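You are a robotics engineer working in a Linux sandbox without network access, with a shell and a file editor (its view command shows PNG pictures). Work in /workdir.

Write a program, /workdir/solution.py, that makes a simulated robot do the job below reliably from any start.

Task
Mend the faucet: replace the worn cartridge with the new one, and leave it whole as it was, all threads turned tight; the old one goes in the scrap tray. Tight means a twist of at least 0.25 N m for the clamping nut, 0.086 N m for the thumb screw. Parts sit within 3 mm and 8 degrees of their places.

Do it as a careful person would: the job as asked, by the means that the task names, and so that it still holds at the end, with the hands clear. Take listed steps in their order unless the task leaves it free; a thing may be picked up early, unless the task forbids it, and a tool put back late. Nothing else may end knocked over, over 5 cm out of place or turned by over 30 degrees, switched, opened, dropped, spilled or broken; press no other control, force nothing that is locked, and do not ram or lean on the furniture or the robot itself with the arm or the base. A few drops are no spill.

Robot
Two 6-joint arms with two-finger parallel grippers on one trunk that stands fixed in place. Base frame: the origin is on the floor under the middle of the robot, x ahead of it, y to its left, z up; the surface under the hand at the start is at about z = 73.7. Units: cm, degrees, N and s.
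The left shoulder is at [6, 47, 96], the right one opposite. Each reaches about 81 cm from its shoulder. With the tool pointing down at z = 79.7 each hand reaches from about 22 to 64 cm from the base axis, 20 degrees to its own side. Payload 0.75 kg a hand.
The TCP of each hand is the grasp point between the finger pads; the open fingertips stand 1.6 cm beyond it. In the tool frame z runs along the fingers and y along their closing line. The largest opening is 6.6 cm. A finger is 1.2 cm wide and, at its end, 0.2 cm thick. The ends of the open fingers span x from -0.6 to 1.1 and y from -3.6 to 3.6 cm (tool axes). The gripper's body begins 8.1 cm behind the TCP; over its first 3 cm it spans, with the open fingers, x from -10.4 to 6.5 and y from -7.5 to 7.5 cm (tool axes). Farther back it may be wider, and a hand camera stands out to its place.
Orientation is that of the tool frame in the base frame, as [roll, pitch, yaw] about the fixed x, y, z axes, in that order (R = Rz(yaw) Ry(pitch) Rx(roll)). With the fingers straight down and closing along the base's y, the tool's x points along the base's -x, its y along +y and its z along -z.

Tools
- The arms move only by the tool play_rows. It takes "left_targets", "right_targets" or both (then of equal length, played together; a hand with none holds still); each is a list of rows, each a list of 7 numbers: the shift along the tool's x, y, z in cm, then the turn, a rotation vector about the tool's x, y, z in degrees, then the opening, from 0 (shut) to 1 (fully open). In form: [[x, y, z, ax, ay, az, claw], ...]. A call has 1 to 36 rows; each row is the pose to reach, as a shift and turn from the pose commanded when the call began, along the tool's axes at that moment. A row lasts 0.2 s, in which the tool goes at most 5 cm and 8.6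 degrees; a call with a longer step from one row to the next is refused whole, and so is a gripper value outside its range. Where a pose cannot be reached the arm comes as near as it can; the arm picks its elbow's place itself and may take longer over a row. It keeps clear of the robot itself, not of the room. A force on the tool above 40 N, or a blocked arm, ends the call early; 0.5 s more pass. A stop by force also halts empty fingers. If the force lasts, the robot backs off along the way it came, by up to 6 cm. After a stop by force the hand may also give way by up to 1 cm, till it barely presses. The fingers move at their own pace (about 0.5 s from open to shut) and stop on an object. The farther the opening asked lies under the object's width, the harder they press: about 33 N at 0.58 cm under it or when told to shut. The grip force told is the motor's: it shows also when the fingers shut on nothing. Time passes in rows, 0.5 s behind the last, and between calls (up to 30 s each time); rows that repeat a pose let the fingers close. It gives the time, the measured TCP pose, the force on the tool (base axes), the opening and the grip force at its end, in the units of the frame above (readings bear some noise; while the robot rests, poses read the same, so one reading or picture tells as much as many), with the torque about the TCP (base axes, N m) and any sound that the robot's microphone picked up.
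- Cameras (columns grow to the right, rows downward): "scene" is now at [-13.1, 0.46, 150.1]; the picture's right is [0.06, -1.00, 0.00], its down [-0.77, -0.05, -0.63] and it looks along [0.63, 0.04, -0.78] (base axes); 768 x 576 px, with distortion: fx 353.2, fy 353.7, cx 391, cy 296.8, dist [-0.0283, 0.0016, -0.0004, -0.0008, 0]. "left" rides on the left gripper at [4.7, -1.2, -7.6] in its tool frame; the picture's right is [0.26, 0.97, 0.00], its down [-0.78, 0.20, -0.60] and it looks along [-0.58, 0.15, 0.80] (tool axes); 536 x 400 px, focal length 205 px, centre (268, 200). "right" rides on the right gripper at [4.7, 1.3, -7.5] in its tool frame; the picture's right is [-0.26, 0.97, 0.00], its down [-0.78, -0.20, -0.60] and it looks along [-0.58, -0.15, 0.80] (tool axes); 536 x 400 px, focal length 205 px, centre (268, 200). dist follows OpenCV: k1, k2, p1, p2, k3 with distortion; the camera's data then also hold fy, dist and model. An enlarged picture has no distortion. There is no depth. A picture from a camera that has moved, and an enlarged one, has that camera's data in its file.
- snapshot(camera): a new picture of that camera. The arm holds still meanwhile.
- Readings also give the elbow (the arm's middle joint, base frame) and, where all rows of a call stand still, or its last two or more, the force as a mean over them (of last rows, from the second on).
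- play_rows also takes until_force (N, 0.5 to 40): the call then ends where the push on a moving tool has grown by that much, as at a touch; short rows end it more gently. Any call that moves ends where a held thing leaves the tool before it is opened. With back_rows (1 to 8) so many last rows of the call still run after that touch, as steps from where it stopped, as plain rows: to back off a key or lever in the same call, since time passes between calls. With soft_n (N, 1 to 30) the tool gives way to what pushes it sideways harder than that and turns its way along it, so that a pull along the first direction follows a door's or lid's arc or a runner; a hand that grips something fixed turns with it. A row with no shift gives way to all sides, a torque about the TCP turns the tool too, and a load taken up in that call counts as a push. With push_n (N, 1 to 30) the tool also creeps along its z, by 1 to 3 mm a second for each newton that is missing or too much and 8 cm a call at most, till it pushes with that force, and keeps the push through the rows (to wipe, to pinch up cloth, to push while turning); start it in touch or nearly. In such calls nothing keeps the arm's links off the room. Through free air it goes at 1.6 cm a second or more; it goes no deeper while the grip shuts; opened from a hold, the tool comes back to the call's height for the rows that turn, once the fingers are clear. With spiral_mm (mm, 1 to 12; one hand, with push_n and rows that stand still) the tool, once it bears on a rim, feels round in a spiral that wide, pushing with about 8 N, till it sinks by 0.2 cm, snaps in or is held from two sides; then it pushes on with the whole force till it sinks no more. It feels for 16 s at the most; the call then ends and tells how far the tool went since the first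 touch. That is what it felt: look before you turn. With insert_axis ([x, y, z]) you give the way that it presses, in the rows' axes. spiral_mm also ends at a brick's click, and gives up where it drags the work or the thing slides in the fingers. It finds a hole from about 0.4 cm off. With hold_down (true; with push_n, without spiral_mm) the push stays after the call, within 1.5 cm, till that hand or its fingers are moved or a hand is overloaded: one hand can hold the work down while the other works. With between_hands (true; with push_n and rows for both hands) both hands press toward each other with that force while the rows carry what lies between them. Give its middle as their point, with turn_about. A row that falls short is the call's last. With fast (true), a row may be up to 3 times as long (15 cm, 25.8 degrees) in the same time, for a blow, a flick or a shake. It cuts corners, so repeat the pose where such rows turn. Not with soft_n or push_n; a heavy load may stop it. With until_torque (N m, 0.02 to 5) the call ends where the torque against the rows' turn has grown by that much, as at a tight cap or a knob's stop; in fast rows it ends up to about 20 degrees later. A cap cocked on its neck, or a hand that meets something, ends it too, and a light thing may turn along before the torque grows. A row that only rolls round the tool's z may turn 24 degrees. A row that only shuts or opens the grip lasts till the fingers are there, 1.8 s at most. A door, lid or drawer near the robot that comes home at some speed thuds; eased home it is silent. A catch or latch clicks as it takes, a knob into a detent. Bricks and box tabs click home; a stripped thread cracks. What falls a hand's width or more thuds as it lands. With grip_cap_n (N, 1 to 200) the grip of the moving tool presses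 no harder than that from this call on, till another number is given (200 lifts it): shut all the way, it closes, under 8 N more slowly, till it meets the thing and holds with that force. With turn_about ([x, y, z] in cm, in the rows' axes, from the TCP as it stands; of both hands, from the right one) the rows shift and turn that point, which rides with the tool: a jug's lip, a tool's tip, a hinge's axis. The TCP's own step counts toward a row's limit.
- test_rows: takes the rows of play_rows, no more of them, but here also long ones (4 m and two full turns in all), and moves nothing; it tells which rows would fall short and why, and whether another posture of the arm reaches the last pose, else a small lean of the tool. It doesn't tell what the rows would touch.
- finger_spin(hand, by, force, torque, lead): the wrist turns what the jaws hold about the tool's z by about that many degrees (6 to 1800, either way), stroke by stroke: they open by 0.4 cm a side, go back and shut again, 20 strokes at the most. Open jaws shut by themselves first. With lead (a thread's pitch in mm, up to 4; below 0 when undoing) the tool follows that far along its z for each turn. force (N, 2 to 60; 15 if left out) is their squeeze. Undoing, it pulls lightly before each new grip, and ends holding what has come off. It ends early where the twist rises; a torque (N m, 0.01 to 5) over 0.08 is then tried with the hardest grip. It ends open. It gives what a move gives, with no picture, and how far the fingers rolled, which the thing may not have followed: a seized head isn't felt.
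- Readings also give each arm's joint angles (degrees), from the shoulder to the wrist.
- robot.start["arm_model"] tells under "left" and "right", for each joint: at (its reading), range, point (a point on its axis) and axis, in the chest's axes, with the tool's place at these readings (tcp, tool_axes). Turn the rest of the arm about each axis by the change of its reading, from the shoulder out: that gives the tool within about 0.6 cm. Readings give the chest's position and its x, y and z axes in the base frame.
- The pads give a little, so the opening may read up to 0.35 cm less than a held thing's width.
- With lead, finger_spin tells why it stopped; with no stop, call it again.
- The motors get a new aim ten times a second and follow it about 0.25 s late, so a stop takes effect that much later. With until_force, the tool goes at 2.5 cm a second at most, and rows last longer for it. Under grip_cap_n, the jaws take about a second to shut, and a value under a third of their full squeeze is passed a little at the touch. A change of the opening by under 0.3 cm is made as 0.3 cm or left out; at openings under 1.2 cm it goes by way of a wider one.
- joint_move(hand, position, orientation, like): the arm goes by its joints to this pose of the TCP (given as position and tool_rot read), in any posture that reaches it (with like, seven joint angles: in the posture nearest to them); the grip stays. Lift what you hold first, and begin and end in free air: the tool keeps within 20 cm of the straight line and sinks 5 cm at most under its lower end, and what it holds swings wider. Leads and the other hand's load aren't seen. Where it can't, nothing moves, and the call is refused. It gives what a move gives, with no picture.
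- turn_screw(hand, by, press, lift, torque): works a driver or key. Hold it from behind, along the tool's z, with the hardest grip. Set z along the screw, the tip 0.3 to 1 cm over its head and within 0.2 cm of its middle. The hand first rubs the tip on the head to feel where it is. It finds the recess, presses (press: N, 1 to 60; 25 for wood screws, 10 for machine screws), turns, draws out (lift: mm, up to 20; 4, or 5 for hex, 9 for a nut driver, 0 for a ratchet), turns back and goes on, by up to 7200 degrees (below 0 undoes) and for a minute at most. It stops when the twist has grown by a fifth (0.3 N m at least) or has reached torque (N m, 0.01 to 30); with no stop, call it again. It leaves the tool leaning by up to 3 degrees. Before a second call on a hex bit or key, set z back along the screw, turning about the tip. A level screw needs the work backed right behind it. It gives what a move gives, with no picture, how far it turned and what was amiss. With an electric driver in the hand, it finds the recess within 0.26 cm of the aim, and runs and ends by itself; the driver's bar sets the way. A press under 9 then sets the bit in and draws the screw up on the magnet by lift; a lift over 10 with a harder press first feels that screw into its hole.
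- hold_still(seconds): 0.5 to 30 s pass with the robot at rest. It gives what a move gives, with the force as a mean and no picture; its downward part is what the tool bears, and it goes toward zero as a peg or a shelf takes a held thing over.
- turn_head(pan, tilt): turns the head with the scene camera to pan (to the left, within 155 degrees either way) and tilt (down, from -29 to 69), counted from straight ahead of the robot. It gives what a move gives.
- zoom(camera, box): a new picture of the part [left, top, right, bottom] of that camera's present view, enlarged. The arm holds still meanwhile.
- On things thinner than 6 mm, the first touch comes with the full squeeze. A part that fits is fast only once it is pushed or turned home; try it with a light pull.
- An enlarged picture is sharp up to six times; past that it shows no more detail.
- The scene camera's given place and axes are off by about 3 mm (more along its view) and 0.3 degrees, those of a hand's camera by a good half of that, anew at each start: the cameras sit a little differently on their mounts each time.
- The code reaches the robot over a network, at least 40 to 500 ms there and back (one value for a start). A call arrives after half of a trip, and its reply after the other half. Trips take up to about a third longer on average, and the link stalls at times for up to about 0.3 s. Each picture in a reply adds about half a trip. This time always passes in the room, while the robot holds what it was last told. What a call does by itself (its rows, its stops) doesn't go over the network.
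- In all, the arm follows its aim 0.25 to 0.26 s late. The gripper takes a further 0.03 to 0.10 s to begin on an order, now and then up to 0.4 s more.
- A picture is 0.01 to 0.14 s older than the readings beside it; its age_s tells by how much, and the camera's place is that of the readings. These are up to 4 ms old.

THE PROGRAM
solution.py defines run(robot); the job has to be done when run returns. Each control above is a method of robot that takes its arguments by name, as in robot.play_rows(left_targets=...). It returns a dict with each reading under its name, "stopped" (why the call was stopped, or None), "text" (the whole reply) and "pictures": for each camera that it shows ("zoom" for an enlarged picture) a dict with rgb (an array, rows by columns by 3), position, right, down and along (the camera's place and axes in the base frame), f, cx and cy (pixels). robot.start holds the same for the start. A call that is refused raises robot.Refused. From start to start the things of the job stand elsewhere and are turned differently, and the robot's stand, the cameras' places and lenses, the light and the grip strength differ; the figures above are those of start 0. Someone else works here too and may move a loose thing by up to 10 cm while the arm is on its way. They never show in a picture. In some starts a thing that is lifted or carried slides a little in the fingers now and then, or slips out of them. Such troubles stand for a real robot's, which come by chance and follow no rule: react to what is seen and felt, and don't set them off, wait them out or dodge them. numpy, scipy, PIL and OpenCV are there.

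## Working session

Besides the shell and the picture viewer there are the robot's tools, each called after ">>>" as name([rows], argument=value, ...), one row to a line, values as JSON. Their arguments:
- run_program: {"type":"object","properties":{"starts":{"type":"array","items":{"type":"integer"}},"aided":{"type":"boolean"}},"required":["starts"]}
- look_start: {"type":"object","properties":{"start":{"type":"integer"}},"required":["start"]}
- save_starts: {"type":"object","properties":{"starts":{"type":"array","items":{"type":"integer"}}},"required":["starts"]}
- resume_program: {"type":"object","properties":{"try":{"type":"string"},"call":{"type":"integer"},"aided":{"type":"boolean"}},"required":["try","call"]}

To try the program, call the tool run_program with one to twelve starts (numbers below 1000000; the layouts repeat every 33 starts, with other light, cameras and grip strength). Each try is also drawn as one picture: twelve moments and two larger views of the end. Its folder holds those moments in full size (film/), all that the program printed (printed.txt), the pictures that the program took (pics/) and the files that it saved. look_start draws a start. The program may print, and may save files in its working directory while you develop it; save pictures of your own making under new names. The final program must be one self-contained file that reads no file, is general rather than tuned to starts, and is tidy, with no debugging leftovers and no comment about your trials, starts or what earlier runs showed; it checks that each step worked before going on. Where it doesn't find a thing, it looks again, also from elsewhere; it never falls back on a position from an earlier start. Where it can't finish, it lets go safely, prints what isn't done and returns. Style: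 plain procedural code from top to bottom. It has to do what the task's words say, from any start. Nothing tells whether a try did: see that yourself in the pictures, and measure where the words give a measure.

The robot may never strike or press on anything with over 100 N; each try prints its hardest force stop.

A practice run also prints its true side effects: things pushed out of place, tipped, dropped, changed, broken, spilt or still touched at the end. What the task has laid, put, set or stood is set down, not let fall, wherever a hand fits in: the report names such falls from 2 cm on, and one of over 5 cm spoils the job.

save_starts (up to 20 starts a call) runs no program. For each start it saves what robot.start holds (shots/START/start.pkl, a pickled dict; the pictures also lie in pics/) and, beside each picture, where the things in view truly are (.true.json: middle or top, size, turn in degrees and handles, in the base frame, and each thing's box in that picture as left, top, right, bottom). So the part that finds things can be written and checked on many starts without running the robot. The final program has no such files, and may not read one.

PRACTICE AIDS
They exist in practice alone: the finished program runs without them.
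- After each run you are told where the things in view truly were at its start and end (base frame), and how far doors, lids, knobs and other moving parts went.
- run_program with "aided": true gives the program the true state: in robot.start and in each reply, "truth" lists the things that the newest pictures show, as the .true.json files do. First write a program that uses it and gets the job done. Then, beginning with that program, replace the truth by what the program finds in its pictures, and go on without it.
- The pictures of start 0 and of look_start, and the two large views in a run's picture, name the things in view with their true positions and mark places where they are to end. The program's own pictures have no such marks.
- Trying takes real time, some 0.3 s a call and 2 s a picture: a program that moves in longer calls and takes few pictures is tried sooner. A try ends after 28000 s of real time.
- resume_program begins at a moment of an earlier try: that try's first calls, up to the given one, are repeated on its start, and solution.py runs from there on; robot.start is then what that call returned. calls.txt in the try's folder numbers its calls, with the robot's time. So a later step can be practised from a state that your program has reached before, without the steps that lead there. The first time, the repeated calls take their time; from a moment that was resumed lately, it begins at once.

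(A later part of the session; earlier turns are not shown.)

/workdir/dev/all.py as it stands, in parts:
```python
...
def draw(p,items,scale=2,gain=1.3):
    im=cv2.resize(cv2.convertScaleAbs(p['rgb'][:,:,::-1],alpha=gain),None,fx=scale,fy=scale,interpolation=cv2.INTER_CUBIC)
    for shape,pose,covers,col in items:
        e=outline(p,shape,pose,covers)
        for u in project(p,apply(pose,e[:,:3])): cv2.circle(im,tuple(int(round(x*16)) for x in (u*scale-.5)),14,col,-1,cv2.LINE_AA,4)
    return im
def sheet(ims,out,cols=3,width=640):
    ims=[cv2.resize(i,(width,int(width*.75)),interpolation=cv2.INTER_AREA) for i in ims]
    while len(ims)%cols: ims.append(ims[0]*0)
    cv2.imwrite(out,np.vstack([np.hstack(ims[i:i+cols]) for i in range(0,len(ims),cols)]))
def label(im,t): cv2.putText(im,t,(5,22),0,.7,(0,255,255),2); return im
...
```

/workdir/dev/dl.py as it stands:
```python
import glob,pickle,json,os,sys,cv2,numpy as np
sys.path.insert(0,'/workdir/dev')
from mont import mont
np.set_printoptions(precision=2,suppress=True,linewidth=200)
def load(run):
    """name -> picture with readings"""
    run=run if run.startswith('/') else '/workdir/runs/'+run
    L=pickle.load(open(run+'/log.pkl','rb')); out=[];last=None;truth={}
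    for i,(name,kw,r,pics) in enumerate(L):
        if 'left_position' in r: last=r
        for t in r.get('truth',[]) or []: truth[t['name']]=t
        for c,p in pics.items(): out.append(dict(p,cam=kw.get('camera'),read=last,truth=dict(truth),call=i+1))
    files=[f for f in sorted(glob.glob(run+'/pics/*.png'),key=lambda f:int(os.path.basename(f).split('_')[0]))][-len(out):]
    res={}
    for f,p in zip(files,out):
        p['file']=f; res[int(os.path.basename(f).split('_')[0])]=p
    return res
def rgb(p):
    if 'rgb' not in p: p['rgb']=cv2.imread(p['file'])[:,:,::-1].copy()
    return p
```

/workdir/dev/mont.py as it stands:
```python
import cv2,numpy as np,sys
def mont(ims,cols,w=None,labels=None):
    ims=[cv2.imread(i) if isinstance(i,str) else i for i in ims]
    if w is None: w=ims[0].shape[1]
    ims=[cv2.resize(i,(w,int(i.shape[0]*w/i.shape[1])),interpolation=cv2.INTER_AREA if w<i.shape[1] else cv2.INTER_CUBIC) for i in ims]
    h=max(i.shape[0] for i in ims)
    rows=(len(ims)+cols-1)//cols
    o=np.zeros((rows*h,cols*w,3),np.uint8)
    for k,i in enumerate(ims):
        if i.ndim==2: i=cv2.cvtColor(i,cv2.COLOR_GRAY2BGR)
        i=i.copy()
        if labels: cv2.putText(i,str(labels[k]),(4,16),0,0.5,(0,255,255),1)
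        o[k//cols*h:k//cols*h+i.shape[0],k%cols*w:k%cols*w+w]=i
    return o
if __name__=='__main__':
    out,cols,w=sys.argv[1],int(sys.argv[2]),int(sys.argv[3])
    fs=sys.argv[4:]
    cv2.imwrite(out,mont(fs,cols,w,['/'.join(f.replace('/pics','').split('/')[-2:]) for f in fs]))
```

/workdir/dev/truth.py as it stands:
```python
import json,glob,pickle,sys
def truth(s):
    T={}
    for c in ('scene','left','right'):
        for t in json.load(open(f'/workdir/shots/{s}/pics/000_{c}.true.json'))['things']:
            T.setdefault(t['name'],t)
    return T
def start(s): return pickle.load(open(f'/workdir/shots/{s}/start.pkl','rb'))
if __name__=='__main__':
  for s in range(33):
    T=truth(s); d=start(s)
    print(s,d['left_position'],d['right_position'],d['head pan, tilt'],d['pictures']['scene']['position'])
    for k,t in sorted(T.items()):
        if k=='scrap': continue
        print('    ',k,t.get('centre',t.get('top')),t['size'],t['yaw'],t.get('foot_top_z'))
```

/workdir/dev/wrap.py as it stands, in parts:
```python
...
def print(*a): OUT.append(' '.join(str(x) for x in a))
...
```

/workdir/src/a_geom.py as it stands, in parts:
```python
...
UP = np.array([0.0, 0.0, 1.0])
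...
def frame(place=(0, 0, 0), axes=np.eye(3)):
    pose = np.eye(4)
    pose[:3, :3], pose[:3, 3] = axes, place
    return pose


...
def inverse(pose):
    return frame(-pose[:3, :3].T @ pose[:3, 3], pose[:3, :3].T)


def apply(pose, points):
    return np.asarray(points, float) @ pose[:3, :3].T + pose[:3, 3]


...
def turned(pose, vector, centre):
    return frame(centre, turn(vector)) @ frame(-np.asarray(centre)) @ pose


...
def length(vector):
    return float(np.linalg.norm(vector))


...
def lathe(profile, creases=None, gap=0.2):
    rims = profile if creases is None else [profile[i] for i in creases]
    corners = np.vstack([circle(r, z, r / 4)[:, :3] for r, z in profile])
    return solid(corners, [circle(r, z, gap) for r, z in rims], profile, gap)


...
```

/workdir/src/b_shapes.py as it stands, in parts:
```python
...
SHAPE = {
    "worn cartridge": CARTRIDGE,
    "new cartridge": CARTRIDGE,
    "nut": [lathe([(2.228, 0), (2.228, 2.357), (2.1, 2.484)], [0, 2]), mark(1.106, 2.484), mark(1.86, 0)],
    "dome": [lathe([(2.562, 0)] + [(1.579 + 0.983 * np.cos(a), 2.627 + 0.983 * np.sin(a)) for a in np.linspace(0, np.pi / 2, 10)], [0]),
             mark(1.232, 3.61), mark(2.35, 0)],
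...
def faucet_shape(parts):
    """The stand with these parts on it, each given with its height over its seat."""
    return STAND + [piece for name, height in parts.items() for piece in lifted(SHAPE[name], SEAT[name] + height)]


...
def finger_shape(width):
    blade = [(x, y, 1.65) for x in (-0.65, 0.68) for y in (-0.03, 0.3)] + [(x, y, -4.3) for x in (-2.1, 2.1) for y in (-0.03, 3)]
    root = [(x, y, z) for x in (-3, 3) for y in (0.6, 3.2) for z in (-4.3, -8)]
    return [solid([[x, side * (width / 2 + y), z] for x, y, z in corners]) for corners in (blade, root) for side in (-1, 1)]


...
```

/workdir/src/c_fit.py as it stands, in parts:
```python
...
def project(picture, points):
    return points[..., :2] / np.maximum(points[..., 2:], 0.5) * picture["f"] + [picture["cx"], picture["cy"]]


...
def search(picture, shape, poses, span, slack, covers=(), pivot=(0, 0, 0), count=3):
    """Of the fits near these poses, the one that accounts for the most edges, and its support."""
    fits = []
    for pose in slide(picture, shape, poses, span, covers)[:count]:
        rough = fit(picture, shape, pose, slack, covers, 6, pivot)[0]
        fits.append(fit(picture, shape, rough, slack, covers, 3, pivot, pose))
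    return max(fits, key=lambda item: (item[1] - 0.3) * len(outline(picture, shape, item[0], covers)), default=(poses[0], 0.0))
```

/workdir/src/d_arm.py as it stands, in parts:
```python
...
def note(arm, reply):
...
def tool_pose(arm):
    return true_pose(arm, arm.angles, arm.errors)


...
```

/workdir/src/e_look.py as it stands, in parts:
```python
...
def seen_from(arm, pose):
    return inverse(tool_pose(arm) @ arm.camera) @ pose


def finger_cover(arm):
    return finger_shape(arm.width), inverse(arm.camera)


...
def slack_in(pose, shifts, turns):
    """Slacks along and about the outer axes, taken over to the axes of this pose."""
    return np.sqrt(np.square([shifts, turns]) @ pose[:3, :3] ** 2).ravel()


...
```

```bash
cd /workdir && cat src/g_plan.py
```

```text
# ---------------------------------------------------------------- choosing grips and ways

ROUND = ("nut", "dome", "screw")
TIP = {"worn cartridge": 4.85, "new cartridge": 4.85, "nut": 0.55, "dome": 0.7, "lever": 0.45, "screw": 0.4}  # fingertips over the foot
WIDTH = {"worn cartridge": 0.98, "new cartridge": 0.98, "nut": 4.42, "dome": 5.05, "lever": 3.8, "screw": 1.74}
LEANS = (0, 10, 18, 25, 32, 38, 44, 50, 58, 66)
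WAISTS = {"worn cartridge": (2.5, 5.8), "new cartridge": (2.5, 5.8), "nut": (1.4,), "dome": (1.6,), "lever": (0.4, 1.2), "screw": (0.7, 1.15)}


def open_width(width):
    return min(width + (1.5 if width < 3.5 else 2.2), FULL_WIDTH)


def grip_on(name, yaw, lean, height=None):
    """The tool's pose in the part's frame, with the middle of the pads on the part's axis."""
    height = height or TIP[name] + 0.6 * np.cos(np.radians(lean)) + abs(np.sin(np.radians(lean)))
    return pointing_down(UP * height, yaw, lean) @ frame([0, 0, -1])


def width_in(name, grip):
    """How wide a part is between the pads: by its ends, by the cartridge's body, or as it is usually taken."""
    if abs(grip[2, 1]) > 0.7:
        return SHAPE[name][0]["corners"][:, 2].max()
    return 3.2 if "cartridge" in name and apply(grip, [0, 0, 1])[2] < 3.5 else WIDTH[name]


@lru_cache
def usual_grips(name):
    """Grips on a standing part, each with its drawback. The screw is to be laid on its side, and the lever's handle has to stay clear."""
    leans = (*LEANS, *np.negative(LEANS[1:6]))
    if name == "screw":
        return [(max(38 - lean, 0) / 4, grip_on(name, yaw, lean)) for lean in LEANS for yaw in range(0, 360, 20)]
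    if name != "lever":
        return [(3 * (lean < 0), grip_on(name, yaw, lean)) for lean in leans for yaw in range(0, 360, 20 if name in ROUND else 90)]
    grips = [(3 * (lean < 0) + 4 * (abs(yaw) > 40), grip_on(name, side + yaw, lean)) for lean in leans for side in (0, 180) for yaw in range(-44, 45, 11)]
    hand, points = hand_shape(open_width(WIDTH[name])), points_of(SHAPE[name], np.eye(4))
    return [(drawback, grip) for drawback, grip in grips if clearance(hand, grip, points[points[:, 0] < -4]) > 0.45]


def rescue_grips(name, source):
    """Grips from above on a fallen part, each with its drawback: the nearer to its top the hand is, the sooner it can be stood up."""
    grips = [grip_on(name, yaw, lean, height) for height in WAISTS[name] for lean in range(-175, 181, 5) for yaw in range(0, 360, 15)]
    if name in ("nut", "dome", "lever"):
        middle = SHAPE[name][0]["corners"][:, 2].max() / 2
        grips += [upright(UP * middle, yaw) @ frame([0, -1, 0], turn([-90, 0, 0]) @ turn([0, 0, roll])) for yaw in range(0, 360, 15) for roll in (0, 180)]
    points, result = points_of(SHAPE[name], source), []
    for grip in [grip for grip in grips if tilt_of(source @ grip) > 115 and abs((source @ grip)[2, 1]) < 0.7]:
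        tool, width = source @ grip, width_in(name, grip)
        if points_of(finger_shape(open_width(width)), tool)[:, 2].min() > points[:, 2].min() - 0.05 and clearance(finger_shape(width + 0.7), tool, points) > 0:
            result.append(((180 - tilt_of(grip)) / 5 + 12 * abs(tool[2, 1]) + 10 * abs(grip[2, 1]) + (width < 1), grip))
    return sorted(result, key=lambda item: item[0])


def seat_of(job, name):
    return raised(job.faucet, SEAT[name])


def place_on_faucet(job, name):
    return raised(seat_of(job, name), job.mounted[name])


def faucet_top(job):
    return points_of(faucet_shape(job.mounted), job.faucet)[:, 2].max()


def obstacles(job, but=None):
    return np.vstack([job.clutter] + [points_of(shape, pose) for shape, pose in known_things(job) if pose is not job.loose.get(but)])


def clearance(shape, pose, points):
    local = apply(inverse(pose), points).T
    return min((piece["planes"][:, :3] @ local + piece["planes"][:, 3:]).max(axis=0).min() for piece in shape if piece["planes"] is not None)


def strain(job, arm, hand, tool, points, rise):
    """How awkward it is to work at this pose and to rise from it; infinite where that can't be done."""
    lowest = apply(tool, np.vstack([piece["corners"] for piece in hand[2:]]))[:, 2].min()
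    if lowest < job.faucet[2, 3] + 0.5 or not reaches(arm, tool) or not reaches(arm, raised(tool, rise)):
        return np.inf
    room = min(clearance(hand, raised(tool, height), points) for height in (0, rise / 2, rise))
    if room < 0.1:
        return np.inf
    angles, cramp = angles_for(arm, tool), (32 / max(spread(arm, tool), 23)) ** 6
    return (angles[5] / 110) ** 4 + (angles[3] / 45) ** 2 + (180 - tilt_of(tool)) / 20 + 1 / (room + 0.3) + 20 / angles[2] + cramp


def rise_from(job, name, pose):
    """How far the hand rises straight up from a part's place: clear of what lies under it where it sits on the faucet."""
    if length((pose - job.faucet)[:2, 3]) > 1:
        return 6.0
    return {"nut": 6.7, "dome": 7.0}.get(name, 3.2)


def easiest(job, arm, name, grip, poses, points):
    """Of these poses of a part, the one that is the easiest with this grip, as (strain, pose)."""
    hand = hand_shape(open_width(width_in(name, grip)))
    choices = [(strain(job, arm, hand, pose @ grip, points, rise_from(job, name, pose)), pose) for pose in poses]
    return min([(np.inf, None)] + choices, key=lambda item: item[0])


def plan_grip(job, arms, name, source, targets=None):
    """The arm and grip that take a part the most easily from source, and on to one of the targets if any are given."""
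    points, best = obstacles(job, name), (np.inf, None)
    for drawback, grip in rescue_grips(name, source) if tilt_of(source) > 30 else usual_grips(name):
        least = drawback + (180 - tilt_of(source @ grip) + (180 - tilt_of(grip) if targets else 0)) / 20
        for arm in arms if least < best[0] else ():
            total = drawback + easiest(job, arm, name, grip, [source], points)[0]
            if targets and total < best[0]:
                total += easiest(job, arm, name, grip, targets, points)[0]
            best = min(best, (total, (arm, grip)), key=lambda item: item[0])
    return best[1]


def plan_strokes(job, arm, name):
    """The least lean that leaves the hand room to turn a threaded part, and the yaws between which it can go."""
    place, points = place_on_faucet(job, name), obstacles(job)
    middle = round(heading_to(arm, place[:3, 3]) - yaw_of(place))
    choices = []
    for lean in LEANS:
        ends = [middle, middle]
        for end, way in enumerate((-5, 5)):
            while abs(ends[end] - middle) < 90 and easiest(job, arm, name, grip_on(name, ends[end] + way, lean), [place], points)[0] < np.inf:
                ends[end] += way
        choices.append((lean, *ends))
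    if not any(high - low >= 20 for _, low, high in choices):
        raise Stuck(f"the hand has no room to turn the {name}")
    return max(choices, key=lambda item: min(item[2] - item[1], 80) - item[0])


def goals_of(job, name):
    """The poses in which a part may end: in the middle of the scrap tray, or on its seat."""
    if name == "worn cartridge":
        return resting_poses(name, apply(job.tray, UP * 0.4))
    return [seat_of(job, name) @ upright(0, yaw) for yaw in range(0, 360, {"lever": 360, "new cartridge": 180}.get(name, 20))]


def free_spots(job, arm, toward, tilt):
    """Poses on bare table, well apart from other things, in which the arm can set down what it holds; the best first.

    The part is tipped by tilt in the way that makes the hand lean less.
    """
    points, shape = obstacles(job), SHAPE[arm.held]
    hinge = np.cross(UP, arm.hold[2, :3]) + 0.01 * arm.hold[1, :3]
    tipped = frame(axes=turn(tilt * hinge / length(hinge)))
    tipped = raised(tipped, -points_of(shape, tipped)[:, 2].min())
    gaps = np.minimum(ndimage.distance_transform_edt(job.bare) * CELL + 1, KDTree(points[:, :2]).query(GRID[..., :2])[0])
    places, rooms = GRID[::3, ::3].reshape(-1, 3) + UP * job.faucet[2, 3], gaps[::3, ::3].ravel()
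    costs = np.linalg.norm((places - toward)[:, :2], axis=1) / 10 + 50 / np.clip(rooms, 1, 9)
    for index in (index for index in costs.argsort() if rooms[index] > (6 if tilt else 3)):
        facing = heading_to(arm, places[index]) - yaw_of(tipped @ inverse(arm.hold)) + 180
        poses = [upright(places[index], facing + yaw) @ tipped for yaw in range(-120, 121, 30)]
        poses = [pose for pose in poses if reaches(arm, pose @ inverse(arm.hold)) and at_places(gaps, points_of(shape, pose)).min() > 1.5]
        choices = [easiest(job, arm, arm.held, inverse(arm.hold), [pose], points) for pose in poses]
        for effort, pose in sorted(choices, key=lambda item: item[0])[:3]:
            if effort < 7:
                rooms[np.linalg.norm(places - places[index], axis=1) < 4] = 0
                yield pose


def no_lower_than(arm, pose, level):
    """The pose raised to this level, and drawn in or bent as far as the arm's length and joints then ask."""
    pose, inward = raised(pose, max(level - pose[2, 3], 0)), np.r_[arm.shoulder[:2] - pose[:2, 3], 0]
    while angles_for(arm, pose)[2] < 15:
        pose = frame(0.3 * inward / length(inward)) @ pose
    return true_pose(arm, np.clip(angles_for(arm, pose), arm.limits[0] + 3, arm.limits[1] - 3), arm.errors)


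def way_across(arm, start, goal, level):
    """The tool's way by the joints from over the start to over the goal, no lower than this level."""
    ends = [no_lower_than(arm, pose, level) for pose in (start, goal)]
    first, last = (angles_for(arm, pose) for pose in ends)
    count = int(max(length((ends[1] - ends[0])[:3, 3]) / 3, abs(last - first).max() / 12) * (2 if arm.held else 1)) + 2
    shares = (1 - np.cos(np.linspace(0, np.pi, count + 1))) / 2
    return [no_lower_than(arm, true_pose(arm, first + (last - first) * share, arm.errors), level) for share in shares]


def travel(job, arm, goal):
    """Go to the goal, crossing on the lowest level that is well clear of everything; a load is carried as low as it can be."""
    start, points = tool_pose(arm), obstacles(job)
    bodies = [(hand_shape(arm.width), np.eye(4))] + ([(SHAPE[arm.held], arm.hold)] if arm.held else [])
    floor = job.faucet[2, 3] + 7.5 + max(pose[2, 3] - points_of(shape, pose @ at)[:, 2].min() for shape, at in bodies for pose in (start, goal))

    def is_clear(pose, gap):
        return all(clearance(shape, pose @ at, points) > gap for shape, at in bodies)

    for level in floor + np.arange(22):
        across = way_across(arm, start, goal, level)
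        if all(is_clear(pose, 1.5) for pose in across):
            break
    heights = np.array([pose[2, 3] for pose in [start, *across, goal]])
    for k, pose in enumerate(across if arm.held else (), 1):
        while heights[k] > floor + 0.5 and is_clear(raised(pose, heights[k] - 1 - pose[2, 3]), 2):
            heights[k] -= 1
    heights = ndimage.maximum_filter(np.minimum(np.maximum.accumulate(heights), np.maximum.accumulate(heights[::-1])[::-1]), 3)
    corners = [start, *(raised(pose, height - pose[2, 3]) for pose, height in zip(across, heights[1:])), goal]
    follow(arm, [pose for a, b in zip(corners, corners[1:]) for pose in between(a, b, 2.5 if arm.held else 3, 20)])


def rest_pose(arm):
    return pointing_down(arm.shoulder + [24, 0, 14])


def park(job, arm):
    if length((tool_pose(arm) - rest_pose(arm))[:3, 3]) > 5:
        travel(job, arm, rest_pose(arm))


def calibrate(job, arm):
    """Look at the faucet from as near as is safe, with the wrist rolled in three ways."""
    centre, hand, points = apply(job.faucet, UP * 16), hand_shape(FULL_WIDTH), obstacles(job)
    for roll in (0, -60, 60, -30, 30, 0):
        nearest = 9 if arm.sightings else 13
        poses = [pointing_down(centre, heading_to(arm, centre), lean) @ frame([0, 0, -distance], turn([0, 0, roll]))
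                 for distance in range(nearest, 40, 3) for lean in LEANS]
        poses = [pose for pose in poses if reaches(arm, raised(pose, 1)) and clearance(hand, pose, points) > nearest / 4]
        if poses and len(arm.sightings) < 3:
            travel(job, arm, poses[0])
            sight(job, arm)
    if arm is job.worker and len(arm.sightings) < 2:
        raise Stuck("the hand's camera doesn't make out the faucet")


def take_turn(job, arm):
    """Make way for this arm, and get to know it if it hasn't worked yet."""
    for other in job.arms.values():
        if other is not arm:
            park(job, other)
    if not arm.sightings:
        calibrate(job, arm)


def look_around(job, place):
    """Views of the table: by the head with the arms out of the way, then by the hands, from near this place outward."""
    for arm in job.arms.values():
        park(job, arm)
    for aside in (0, -30, 30):
        yield scene_view(job, pan_to(place) + aside)
    if job.faucet is None:
        return
    spots = sorted([[x, y] for x in (24, 40, 56) for y in range(-40, 61, 20)], key=lambda spot: length(spot - place[:2]))
    for spot in [place[:2]] + spots:
        hand, points = hand_shape(FULL_WIDTH), obstacles(job)
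        choices = [(arm, upright([*spot, job.faucet[2, 3] + height], heading_to(arm, spot)) @ pointing_down([-back, 0, 0], 0, lean))
                   for back in (3, 10) for arm in (job.worker, job.helper) for lean in (0, 15, 30) for height in (19, 26)]
        for arm, pose in [(arm, pose) for arm, pose in choices if not arm.held and reaches(arm, pose) and clearance(hand, pose, points) > 2.5][:1]:
            take_turn(job, arm)
            travel(job, arm, pose)
            yield hand_view(arm)
```

```bash
cd /workdir && cat dev/all.py dev/c17.py dev/wrap.py dev/common.py; sed -n 1,119p src/a_geom.py
```

```text
import glob,sys
sys.path.insert(0,'/workdir/dev')
TRACE=[]
for f in sorted(glob.glob('/workdir/src/*.py')): exec(compile(open(f).read(),f,'exec'))
from dl import load,rgb
from truth import truth,start
import pickle,time,os
from mont import mont
def draw(p,items,scale=2,gain=1.3):
    im=cv2.resize(cv2.convertScaleAbs(p['rgb'][:,:,::-1],alpha=gain),None,fx=scale,fy=scale,interpolation=cv2.INTER_CUBIC)
    for shape,pose,covers,col in items:
        e=outline(p,shape,pose,covers)
        for u in project(p,apply(pose,e[:,:3])): cv2.circle(im,tuple(int(round(x*16)) for x in (u*scale-.5)),14,col,-1,cv2.LINE_AA,4)
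    return im
def sheet(ims,out,cols=3,width=640):
    ims=[cv2.resize(i,(width,int(width*.75)),interpolation=cv2.INTER_AREA) for i in ims]
    while len(ims)%cols: ims.append(ims[0]*0)
    cv2.imwrite(out,np.vstack([np.hstack(ims[i:i+cols]) for i in range(0,len(ims),cols)]))
def label(im,t): cv2.putText(im,t,(5,22),0,.7,(0,255,255),2); return im
def readpose(r,h): return frame(r[h+'_position'],Rotation.from_euler('xyz',r[h+'_tool_rot'],degrees=True).as_matrix())
exec(open('/workdir/dev/all.py').read())
D=pickle.load(open('tmp/sideholds.pkl','rb')); ims=[]
for run,c,p,p0,cam,pose,w,centre,up,tilt in [D[i] for i in (0,1,12,15,18,19,23,25)]:
    cov=[(finger_shape(w),inverse(cam))]
    T=frame(centre-apply(pose,UP*0.05))@pose
    im=draw(p,[(SHAPE['screw'],T,[],(0,255,0)),(SHAPE['screw'],pose,[],(0,0,255))],3,1.6)
    u=(project(p,centre)*3).astype(int)
    im=np.pad(im,((400,400),(400,400),(0,0)))[u[1]+400-300:u[1]+400+300,u[0]:u[0]+800].copy()
    ims.append(label(im,'%s %d'%(run[4:],c)))
sheet(ims[:6],'tmp/a.png',3,660)

# ================= dev wrapper
import pickle, time, base64, traceback
np.set_printoptions(precision=2, suppress=True, linewidth=200)
JOB = []; LOG = []; TRACE = []; TRUTH = {}; CHECK = {}
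import builtins
OUT = []
def print(*a): OUT.append(' '.join(str(x) for x in a))
def tell(*a): print(*a); builtins.print(*a)
class Logged:
    def __init__(s, robot):
        s._r = robot; s.start = robot.start; s.Refused = robot.Refused; s.last = robot.start
        for t in robot.start.get('truth') or []: TRUTH[t['name']] = t
    def __getattr__(s, name):
        def f(**kw):
            r = getattr(s._r, name)(**kw)
            for t in r.get('truth') or []: TRUTH[t['name']] = t
            if 'left_position' in r: s.last = r
            LOG.append((name, kw, {k: v for k, v in r.items() if k != 'pictures'}, {c: {k: v for k, v in p.items() if k != 'rgb'} for c, p in r.get('pictures', {}).items()}))
            if r.get('stopped') or 'heard' in r.get('text', ''):
                print('   [%d] %s' % (len(LOG) + BASE, name), (r.get('stopped') or '')[:90], [l for l in r['text'].split('\n') if 'heard' in l])
            return r
        return f
def tr(*names):
    for n in names:
        t = TRUTH.get(n)
        if t: print('     true', n, t['centre'], t.get('yaw'), t.get('tilt'), t.get('foot_top_z'))
def show(arm, tag=''):
    r = arm.robot.last; T = tool_pose(arm)
    print('[%d]' % (len(LOG) + BASE), tag, 't', r['t'], T[:3, 3], 'z', T[:3, 2][:2] * 57.3, 'yaw %.1f' % wrap(yaw_of(T) + 180), 'F', r.get(arm.side + '_mean force', r[arm.side + '_force']), 'T', r[arm.side + '_torque'], 'w', arm.width, r[arm.side + '_grasp_force'])
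FITS = []
def keep(p, shape, pose, covers, tag):
    e = outline(p, shape, pose, covers)
    FITS.append((len(LOG), tag, project(p, apply(pose, e[:, :3])).astype(np.float32), pose))
def checkpoint(job, tag=''):
    arms = job.arms.values(); rob = job.robot
    for a in [job, *arms]: a.robot = None
    views = [a.view for a in arms]
    for a in arms: a.view = None
    CHECK[len(LOG) + BASE] = pickle.dumps(job)
    for a, v in zip(arms, views): a.view = v
    for a in [job, *arms]: a.robot = rob
    print('== checkpoint', len(LOG) + BASE, tag)
def restore(robot):
    job = pickle.loads(base64.b64decode(STATE))
    for a in [job, *job.arms.values()]: a.robot = robot
    for a in job.arms.values(): a.view = dict(rgb=np.zeros((400, 536, 3)), f=205, cx=268, cy=200)
    return job
def run(robot):
    LOG.clear(); OUT.clear(); TRACE.clear(); TRUTH.clear(); CHECK.clear(); FITS.clear(); t0 = time.time()
    try: main(Logged(robot))
    except Exception: tell(traceback.format_exc()[-900:])
    finally:
        pickle.dump(LOG, open('log.pkl', 'wb')); pickle.dump(FITS, open('fits.pkl', 'wb')); pickle.dump(TRACE, open('trace.pkl', 'wb')); pickle.dump(CHECK, open('check.pkl', 'wb'))
        open('dev.txt', 'w').write('\n'.join(OUT) + '\n')
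        tell('calls', len(LOG), 'pictures', sum(len(l[3]) for l in LOG), 'real %.0f s' % (time.time() - t0))
TRUE_NAME = {'block': 'drilled block', 'screw': 'thumb screw', 'lever': 'faucet lever', 'dome': 'dome shroud', 'nut': 'clamping nut', 'worn cartridge': 'worn cartridge', 'new cartridge': 'new cartridge'}
def true_faucet():
    d = TRUTH['dome shroud']
    return upright([*d['centre'][:2], d['foot_top_z'][0] - 13.4], d['yaw'] + 90)
def true_loose(n):
    d = TRUTH[n]
    return upright([*d['centre'][:2], d['foot_top_z'][0]], d['yaw'] + 90)
import itertools
from functools import lru_cache
from types import SimpleNamespace

import cv2
import numpy as np
from scipy import ndimage
from scipy.optimize import least_squares
from scipy.spatial import ConvexHull, KDTree
from scipy.spatial.transform import Rotation

UP = np.array([0.0, 0.0, 1.0])


class Mishap(Exception):
    """A step went wrong in a way that another try may mend."""


class Stuck(Exception):
    """The job can't go on."""


# ---------------------------------------------------------------- geometry (cm, degrees; a pose is a 4 x 4 matrix)

def turn(vector):
    return cv2.Rodrigues(np.radians(np.asarray(vector, float)))[0]


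def turn_of(matrix):
    return Rotation.from_matrix(matrix[:3, :3]).as_rotvec(degrees=True)


def frame(place=(0, 0, 0), axes=np.eye(3)):
    pose = np.eye(4)
    pose[:3, :3], pose[:3, 3] = axes, place
    return pose


def upright(place, yaw=0.0):
    return frame(place, turn([0, 0, yaw]))


def inverse(pose):
    return frame(-pose[:3, :3].T @ pose[:3, 3], pose[:3, :3].T)


def apply(pose, points):
    return np.asarray(points, float) @ pose[:3, :3].T + pose[:3, 3]


def raised(pose, height):
    return frame(UP * height) @ pose


def turned(pose, vector, centre):
    return frame(centre, turn(vector)) @ frame(-np.asarray(centre)) @ pose


def yaw_of(pose):
    return float(np.degrees(np.arctan2(pose[1, 0], pose[0, 0])))


def tilt_of(pose):
    return float(np.degrees(np.arccos(np.clip(pose[2, 2], -1, 1))))


def tilted(pose, tilt, height=0.0):
    """The pose tipped further or righted to this tilt, about the point at this height on its axis."""
    hinge = np.cross(UP, pose[:3, 2]) + [1e-9, 0, 0]
    return turned(pose, hinge / length(hinge) * (tilt - tilt_of(pose)), apply(pose, UP * height))


def wrap(angle, period=360.0):
    return (angle + period / 2) % period - period / 2


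def length(vector):
    return float(np.linalg.norm(vector))


# ---------------------------------------------------------------- shapes: convex solids with the edges that a camera sees

def segment(a, b, gap):
    a, b = np.asarray(a, float), np.asarray(b, float)
    count = max(1, int(round(length(b - a) / gap)))
    points = a + np.outer((np.arange(count) + 0.5) / count, b - a)
    return np.hstack([points, np.tile((b - a) / length(b - a), (count, 1))])


def circle(radius, z, gap, x=0.0, y=0.0):
    a = np.linspace(0, 2 * np.pi, max(10, int(2 * np.pi * radius / gap)), endpoint=False)
    return np.column_stack([x + radius * np.cos(a), y + radius * np.sin(a), z + 0 * a, -np.sin(a), np.cos(a), 0 * a])


def solid(corners, edges=(), profile=(), gap=0.2):
    corners = np.asarray(corners, float).reshape(-1, 3)
    planes = np.unique(ConvexHull(corners).equations.round(5), axis=0) if len(corners) else None
    return {"corners": corners, "planes": planes, "edges": np.vstack([np.zeros((0, 6)), *edges]), "profile": profile, "gap": gap}


def box(xs, ys, zs, gap=0.2, pose=np.eye(4)):
    corners = apply(pose, [[x, y, z] for x in xs for y in ys for z in zs])
    return solid(corners, [segment(corners[i], corners[i | bit], gap) for i in range(8) for bit in (1, 2, 4) if not i & bit])


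def lathe(profile, creases=None, gap=0.2):
    rims = profile if creases is None else [profile[i] for i in creases]
    corners = np.vstack([circle(r, z, r / 4)[:, :3] for r, z in profile])
    return solid(corners, [circle(r, z, gap) for r, z in rims], profile, gap)


def mark(radius, z, x=0.0, y=0.0, gap=0.2):
    return solid([], [circle(radius, z, gap, x, y)])


def lifted(shape, z):
    return [dict(piece, corners=piece["corners"] + UP * z, edges=piece["edges"] + [0, 0, z, 0, 0, 0],
                 planes=None if piece["planes"] is None else piece["planes"] @ frame(-UP * z),
                 profile=[(r, h + z) for r, h in piece["profile"]]) for piece in shape]
```

```bash
cd /workdir && cat > dev/c18.py <<'E'
exec(open('/workdir/dev/all.py').read())
np.set_printoptions(precision=2,suppress=True,linewidth=200)
D=pickle.load(open('tmp/sideholds.pkl','rb'))
print(len(D))
M={'new':SHAPE['screw'],
   'cham':[lathe([(0.8,0),(0.88, 0.09), (0.88, 1.21), (0.798, 1.3)], [0, 3], 0.12), SHAPE['screw'][1]],
}
for name,shape in M.items():
  for d0 in (0,-0.5,0.5):
    E=[]
    for run,c,p,p0,cam,pose,w,centre,up,tilt in D:
        cov=[(finger_shape(w),inverse(cam))]
        los=centre/length(centre)
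        T=frame(centre+los*d0-apply(pose,UP*0.05))@pose
        known=cam@T
        slack = slack_in(known, [0.3, 0.15, 0.3], [1.5, 1, 3])
        q,s=search(p,shape,[T],30,slack,cov,apply(inverse(known),UP))
        e=apply(q,UP*0.05)-centre
        E.append([e@los,length(e-los*(e@los)),s])
    E=np.array(E); print(name,d0,'depth',E[:,0],'\n   mean',E.mean(0),'sd',E.std(0))
E
python3 dev/c18.py
```

```text
27
new 0 depth [ 0.05 -0.15  0.22  0.15 -0.21 -0.19  0.3   0.25 -0.21  0.17 -0.24 -0.25  0.15  0.11  0.15  0.04 -0.27  0.16 -0.28 -0.26 -0.2  -0.12 -0.1   0.18  0.04  0.1   0.23] 
   mean [-0.01  0.15  0.58] sd [0.19 0.07 0.11]
new -0.5 depth [-0.33 -0.19 -0.64 -0.61 -0.55 -0.62 -0.47 -0.67 -0.41 -0.52 -0.51 -0.64  0.13 -0.   -0.09 -0.55 -0.62 -0.33 -0.51 -0.52 -0.22 -0.59 -0.12 -0.37  0.02 -0.23 -0.13] 
   mean [-0.38  0.16  0.56] sd [0.23 0.08 0.11]
new 0.5 depth [ 0.72  0.21  0.36  0.31  0.28  0.41  0.52  0.72  0.43  0.27  0.77  0.44  0.17  0.16  0.18  0.77  0.25  0.19  0.57  0.33  0.25  0.48 -0.06  0.78  0.07  0.66  0.25] 
   mean [0.39 0.17 0.54] sd [0.23 0.06 0.1 ]
cham 0 depth [-0.3  -0.23 -0.32 -0.32 -0.28 -0.27 -0.26 -0.31 -0.25 -0.33 -0.33 -0.17  0.12  0.08  0.12  0.01 -0.28  0.11 -0.31 -0.31 -0.23 -0.24 -0.08  0.14  0.02  0.06  0.21] 
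   mean [-0.15  0.14  0.69] sd [0.18 0.06 0.09]
cham -0.5 depth [-0.33 -0.25 -0.34 -0.36 -0.31 -0.39 -0.29 -0.38 -0.26 -0.35 -0.36 -0.35  0.1   0.06  0.11 -0.02 -0.62 -0.58 -0.33 -0.33 -0.25 -0.29 -0.37 -0.38 -0.1   0.04  0.19] 
   mean [-0.25  0.14  0.68] sd [0.2  0.06 0.11]
cham 0.5 depth [ 0.47  0.23  0.79  0.47  0.51  0.56  0.65  0.58  0.48  0.47  0.33  0.38  0.13  0.1   0.14  0.03  0.31  0.13  0.5   0.3   0.26  0.25 -0.01  0.16  0.03  0.08  0.23] 
   mean [0.32 0.15 0.56] sd [0.21 0.07 0.15]
```

```bash
cd /workdir && cat > dev/c19.py <<'E'
exec(open('/workdir/dev/all.py').read())
np.set_printoptions(precision=2,suppress=True,linewidth=200)
D=pickle.load(open('tmp/sideholds.pkl','rb'))
shape=[lathe([(0.8,0),(0.88, 0.09), (0.88, 1.21), (0.798, 1.3)], [0, 3], 0.12), SHAPE['screw'][1]]
ims=[]
for i,(run,c,p,p0,cam,pose,w,centre,up,tilt) in enumerate(D):
    cov=[(finger_shape(w),inverse(cam))]
    los=centre/length(centre); R=[]
    for d0 in np.arange(-0.6,0.61,0.2):
        T=frame(centre+los*d0-apply(pose,UP*0.05))@pose
        known=cam@T
        slack = slack_in(known, [0.3, 0.15, 0.3], [1.5, 3, 3])
        q,s=search(p,shape,[T],30,slack,cov,apply(inverse(known),UP))
        e=apply(q,UP*0.05)-centre
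        R.append((s,e@los,q))
    s,d,q=max(R,key=lambda r:r[0])
    print(i,run,c,'best %.2f %.2f'%(s,d),'tool',apply(cam@q,UP*0.65),' '.join('%.2f:%.2f'%(r[1],r[0]) for r in R))
    if i in (0,3,12,15,19,25):
        im=draw(p,[(shape,q,cov,(0,255,0))],3,1.6)
        u=(project(p,centre)*3).astype(int)
        im=np.pad(im,((400,400),(400,400),(0,0)))[u[1]+400-300:u[1]+400+300,u[0]:u[0]+800].copy()
        ims.append(label(im,'%d %s %d'%(i,run[4:],c)))
sheet(ims[:6],'tmp/a.png',3,660)
E
python3 dev/c19.py
```

```text
0 050_start26 94 best 0.71 -0.32 tool [ 0.49 -0.19  1.46] -0.33:0.71 -0.32:0.71 -0.23:0.69 -0.21:0.69 -0.20:0.69 0.47:0.54 0.50:0.54
1 050_start26 222 best 0.65 -0.25 tool [ 0.41 -0.17  1.67] -0.25:0.65 -0.24:0.64 -0.23:0.64 -0.22:0.65 -0.21:0.64 0.21:0.50 0.23:0.49
2 050_start26 330 best 0.59 -0.33 tool [ 0.34 -0.18  1.61] -0.35:0.58 -0.34:0.59 -0.33:0.59 -0.32:0.59 -0.31:0.58 0.66:0.49 0.82:0.40
3 050_start26 443 best 0.70 -0.34 tool [ 0.48 -0.19  1.56] -0.35:0.70 -0.34:0.70 -0.33:0.70 -0.31:0.70 0.23:0.50 0.45:0.54 0.75:0.56
4 050_start26 543 best 0.61 -0.30 tool [ 0.32 -0.19  1.63] -0.31:0.61 -0.30:0.61 -0.29:0.61 -0.28:0.61 -0.28:0.61 0.65:0.48 0.68:0.48
5 050_start26 645 best 0.58 -0.27 tool [ 0.25 -0.18  1.6 ] -0.39:0.54 -0.37:0.54 -0.35:0.54 -0.27:0.58 -0.26:0.58 0.41:0.41 0.57:0.43
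6 050_start26 749 best 0.63 -0.29 tool [ 0.37 -0.18  1.58] -0.29:0.63 -0.28:0.63 -0.27:0.63 -0.26:0.62 -0.25:0.62 0.60:0.42 0.69:0.42
7 050_start26 858 best 0.59 -0.30 tool [ 0.21 -0.19  1.53] -0.43:0.57 -0.38:0.55 -0.32:0.59 -0.30:0.59 -0.16:0.43 0.69:0.50 0.71:0.49
8 050_start26 967 best 0.75 -0.26 tool [ 0.28 -0.19  1.66] -0.27:0.75 -0.26:0.75 -0.25:0.75 -0.25:0.74 -0.24:0.74 -0.23:0.74 0.68:0.55
9 050_start26 1069 best 0.63 -0.33 tool [ 0.32 -0.18  1.67] -0.35:0.63 -0.34:0.63 -0.33:0.63 -0.32:0.63 -0.31:0.62 0.50:0.39 0.72:0.44
10 050_start26 1171 best 0.65 -0.34 tool [ 0.27 -0.18  1.66] -0.36:0.65 -0.35:0.65 -0.34:0.65 -0.33:0.65 0.09:0.49 0.16:0.47 0.68:0.45
11 050_start26 1225 best 0.63 -0.27 tool [ 0.25 -0.17  1.7 ] -0.37:0.45 -0.23:0.46 -0.20:0.46 -0.17:0.46 -0.27:0.63 0.13:0.51 0.61:0.49
12 050_start3 95 best 0.81 0.13 tool [ 0.25 -0.05  1.76] 0.10:0.80 0.10:0.80 0.11:0.81 0.12:0.80 0.12:0.81 0.13:0.81 0.13:0.81
13 050_start3 187 best 0.76 0.08 tool [ 0.29 -0.06  1.6 ] 0.06:0.76 0.07:0.76 0.07:0.76 0.08:0.76 0.09:0.76 0.10:0.76 0.11:0.76
14 050_start3 295 best 0.78 0.14 tool [ 0.24 -0.05  1.55] 0.10:0.76 0.11:0.77 0.12:0.77 0.12:0.77 0.13:0.77 0.14:0.77 0.14:0.78
15 050_start37 97 best 0.68 0.02 tool [ 0.5  -0.04  1.67] -0.47:0.32 -0.01:0.68 -0.00:0.68 0.01:0.68 0.02:0.68 0.02:0.67 0.03:0.67
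16 050_start37 225 best 0.82 -0.63 tool [-0.36 -0.14  1.25] -0.63:0.82 -0.54:0.80 -0.26:0.79 -0.22:0.79 -0.18:0.78 -0.14:0.76 0.52:0.38
17 050_start37 312 best 0.74 0.14 tool [ 0.45 -0.03  1.16] -0.59:0.48 0.08:0.72 0.10:0.73 0.12:0.73 0.13:0.74 0.14:0.74 0.15:0.74
18 050_start4 128 best 0.80 -0.31 tool [0.56 0.12 0.98] -0.33:0.80 -0.32:0.80 -0.32:0.80 -0.31:0.79 -0.31:0.80 0.52:0.63 0.51:0.54
19 050_start4 248 best 0.81 -0.33 tool [0.21 0.12 1.53] -0.33:0.81 -0.32:0.81 -0.32:0.81 -0.31:0.81 0.27:0.41 0.50:0.42 0.87:0.46
20 050_start4 369 best 0.81 -0.25 tool [0.39 0.11 1.6 ] -0.25:0.80 -0.25:0.81 -0.24:0.81 -0.23:0.81 -0.22:0.81 -0.19:0.62 0.28:0.54
21 050_start4 498 best 0.81 -0.28 tool [0.19 0.12 1.55] -0.28:0.81 -0.28:0.81 -0.25:0.64 -0.24:0.64 -0.23:0.63 0.22:0.48 0.28:0.47
22 050_start48 141 best 0.79 -0.04 tool [-0.45  0.03  1.53] -0.42:0.76 -0.38:0.76 -0.12:0.78 -0.11:0.79 -0.08:0.78 -0.04:0.79 0.07:0.67
23 050_start48 224 best 0.66 0.16 tool [0.28 0.   1.57] -0.33:0.40 -0.38:0.42 0.13:0.66 0.14:0.66 0.15:0.65 0.16:0.65 0.16:0.66
24 050_start48 346 best 0.82 0.02 tool [-0.6  -0.02  1.16] -0.24:0.67 -0.10:0.79 -0.09:0.80 0.01:0.82 0.02:0.82 0.03:0.82 0.04:0.82
25 050_start39 122 best 0.76 0.07 tool [0.2  0.02 1.61] 0.04:0.74 0.05:0.74 0.05:0.75 0.06:0.75 0.07:0.76 0.08:0.76 0.08:0.76
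26 050_start39 270 best 0.68 0.20 tool [0.21 0.03 1.57] -0.53:0.38 0.19:0.68 0.20:0.68 0.20:0.68 0.21:0.68 0.22:0.68 0.23:0.68
```

View /workdir/tmp/a.png

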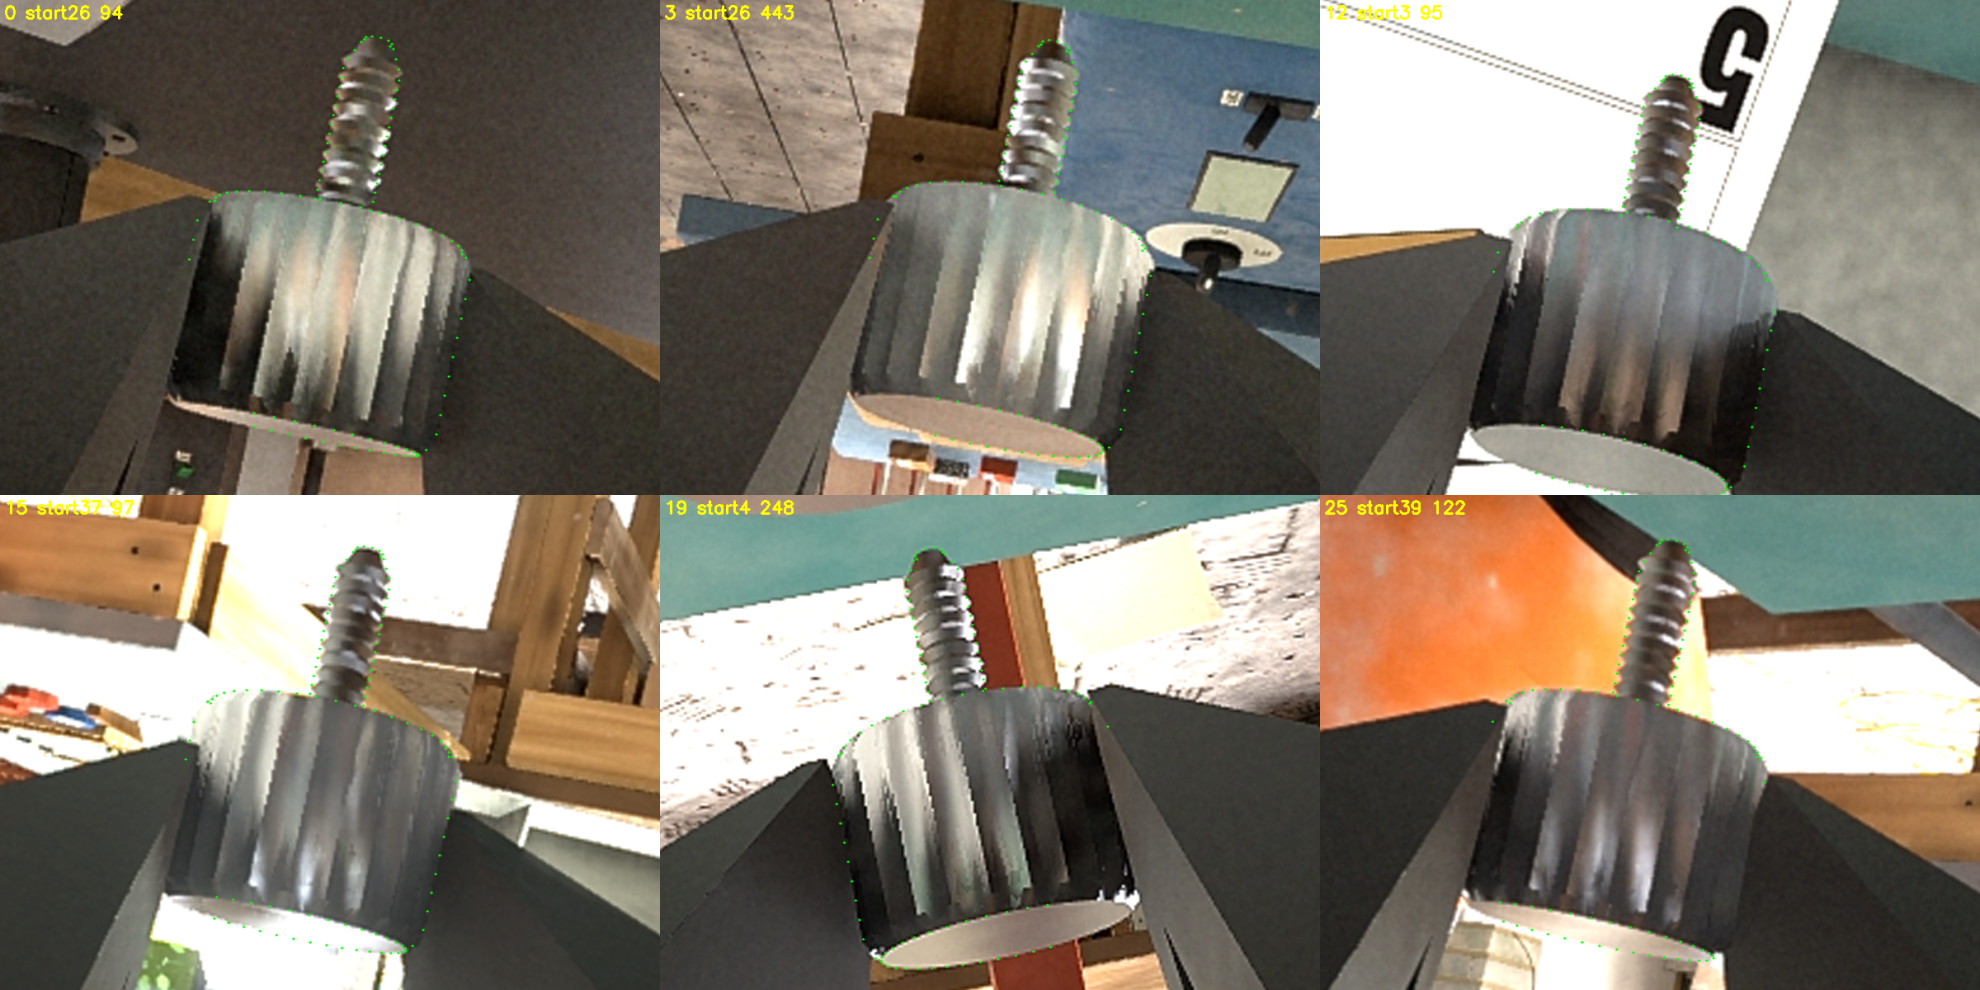

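```bash
cd /workdir && cat > dev/c20.py <<'E'
exec(open('/workdir/dev/all.py').read())
np.set_printoptions(precision=2,suppress=True,linewidth=200)
ims=[]
for run,c in [('050_start26',94),('050_start4',248),('050_start3',95),('050_start39',122)]:
    P={p['call']:p for p in load(run).values()}
    ck=pickle.load(open(f'runs/{run}/check.pkl','rb'))
    job=pickle.loads(ck[max(ck)]); arm=job.worker
    q=rgb(dict(P[c+1])); T=q['truth']; d=T['dome shroud']; s=T['thumb screw']
    note(arm,q['read'])
    cov=[finger_cover(arm)]
    G=[seen_from(arm,turned(job.faucet,[x,y,0],tool_pose(arm)[:3,3])) for x in (-3,0,3) for y in (-3,0,3)]
    sh=faucet_shape(dict.fromkeys(['dome','lever'],0))
    seen,sup=search(q,sh,G,20,[1,1,1,5,5,5],cov,(0,0,15))
    print(run,sup,[k for k in q if k not in('rgb','read','truth') and isinstance(k,str)],q['f'],d['centre'],T['faucet lever']['centre'],s['centre'],job.faucet[:3,3])
    ims.append(label(draw(q,[(sh,seen,cov,(0,255,0))],3,1.5)[0:750,300:1300].copy(),run))
sheet(ims,'tmp/a.png',2,950)
E
python3 dev/c20.py
```

```text
050_start26 0.7662305023544244 ['position', 'right', 'down', 'along', 'f', 'cx', 'cy', 'age_s', 'cam', 'call', 'file'] 204.6 [37.8, 23.4, 90.0] [34.5, 22.9, 93.4] [37.5, 23.1, 97.4] [37.79 23.44 74.8 ]
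050_start4 0.6324084364503415 ['position', 'right', 'down', 'along', 'f', 'cx', 'cy', 'age_s', 'cam', 'call', 'file'] 204.6 [46.5, -2.0, 88.4] [43.8, 0.0, 91.8] [46.6, -1.6, 95.3] [46.83 -2.03 73.08]
050_start3 0.6297610725704946 ['position', 'right', 'down', 'along', 'f', 'cx', 'cy', 'age_s', 'cam', 'call', 'file'] 204.6 [39.1, 16.3, 88.3] [36.6, 14.0, 91.7] [39.1, 16.6, 95.8] [39.25 16.13 73.26]
050_start39 0.6386537803407689 ['position', 'right', 'down', 'along', 'f', 'cx', 'cy', 'age_s', 'cam', 'call', 'file'] 204.6 [45.0, 5.4, 89.1] [41.7, 6.2, 92.5] [45.2, 6.0, 95.8] [45.06  5.61 73.5 ]
```

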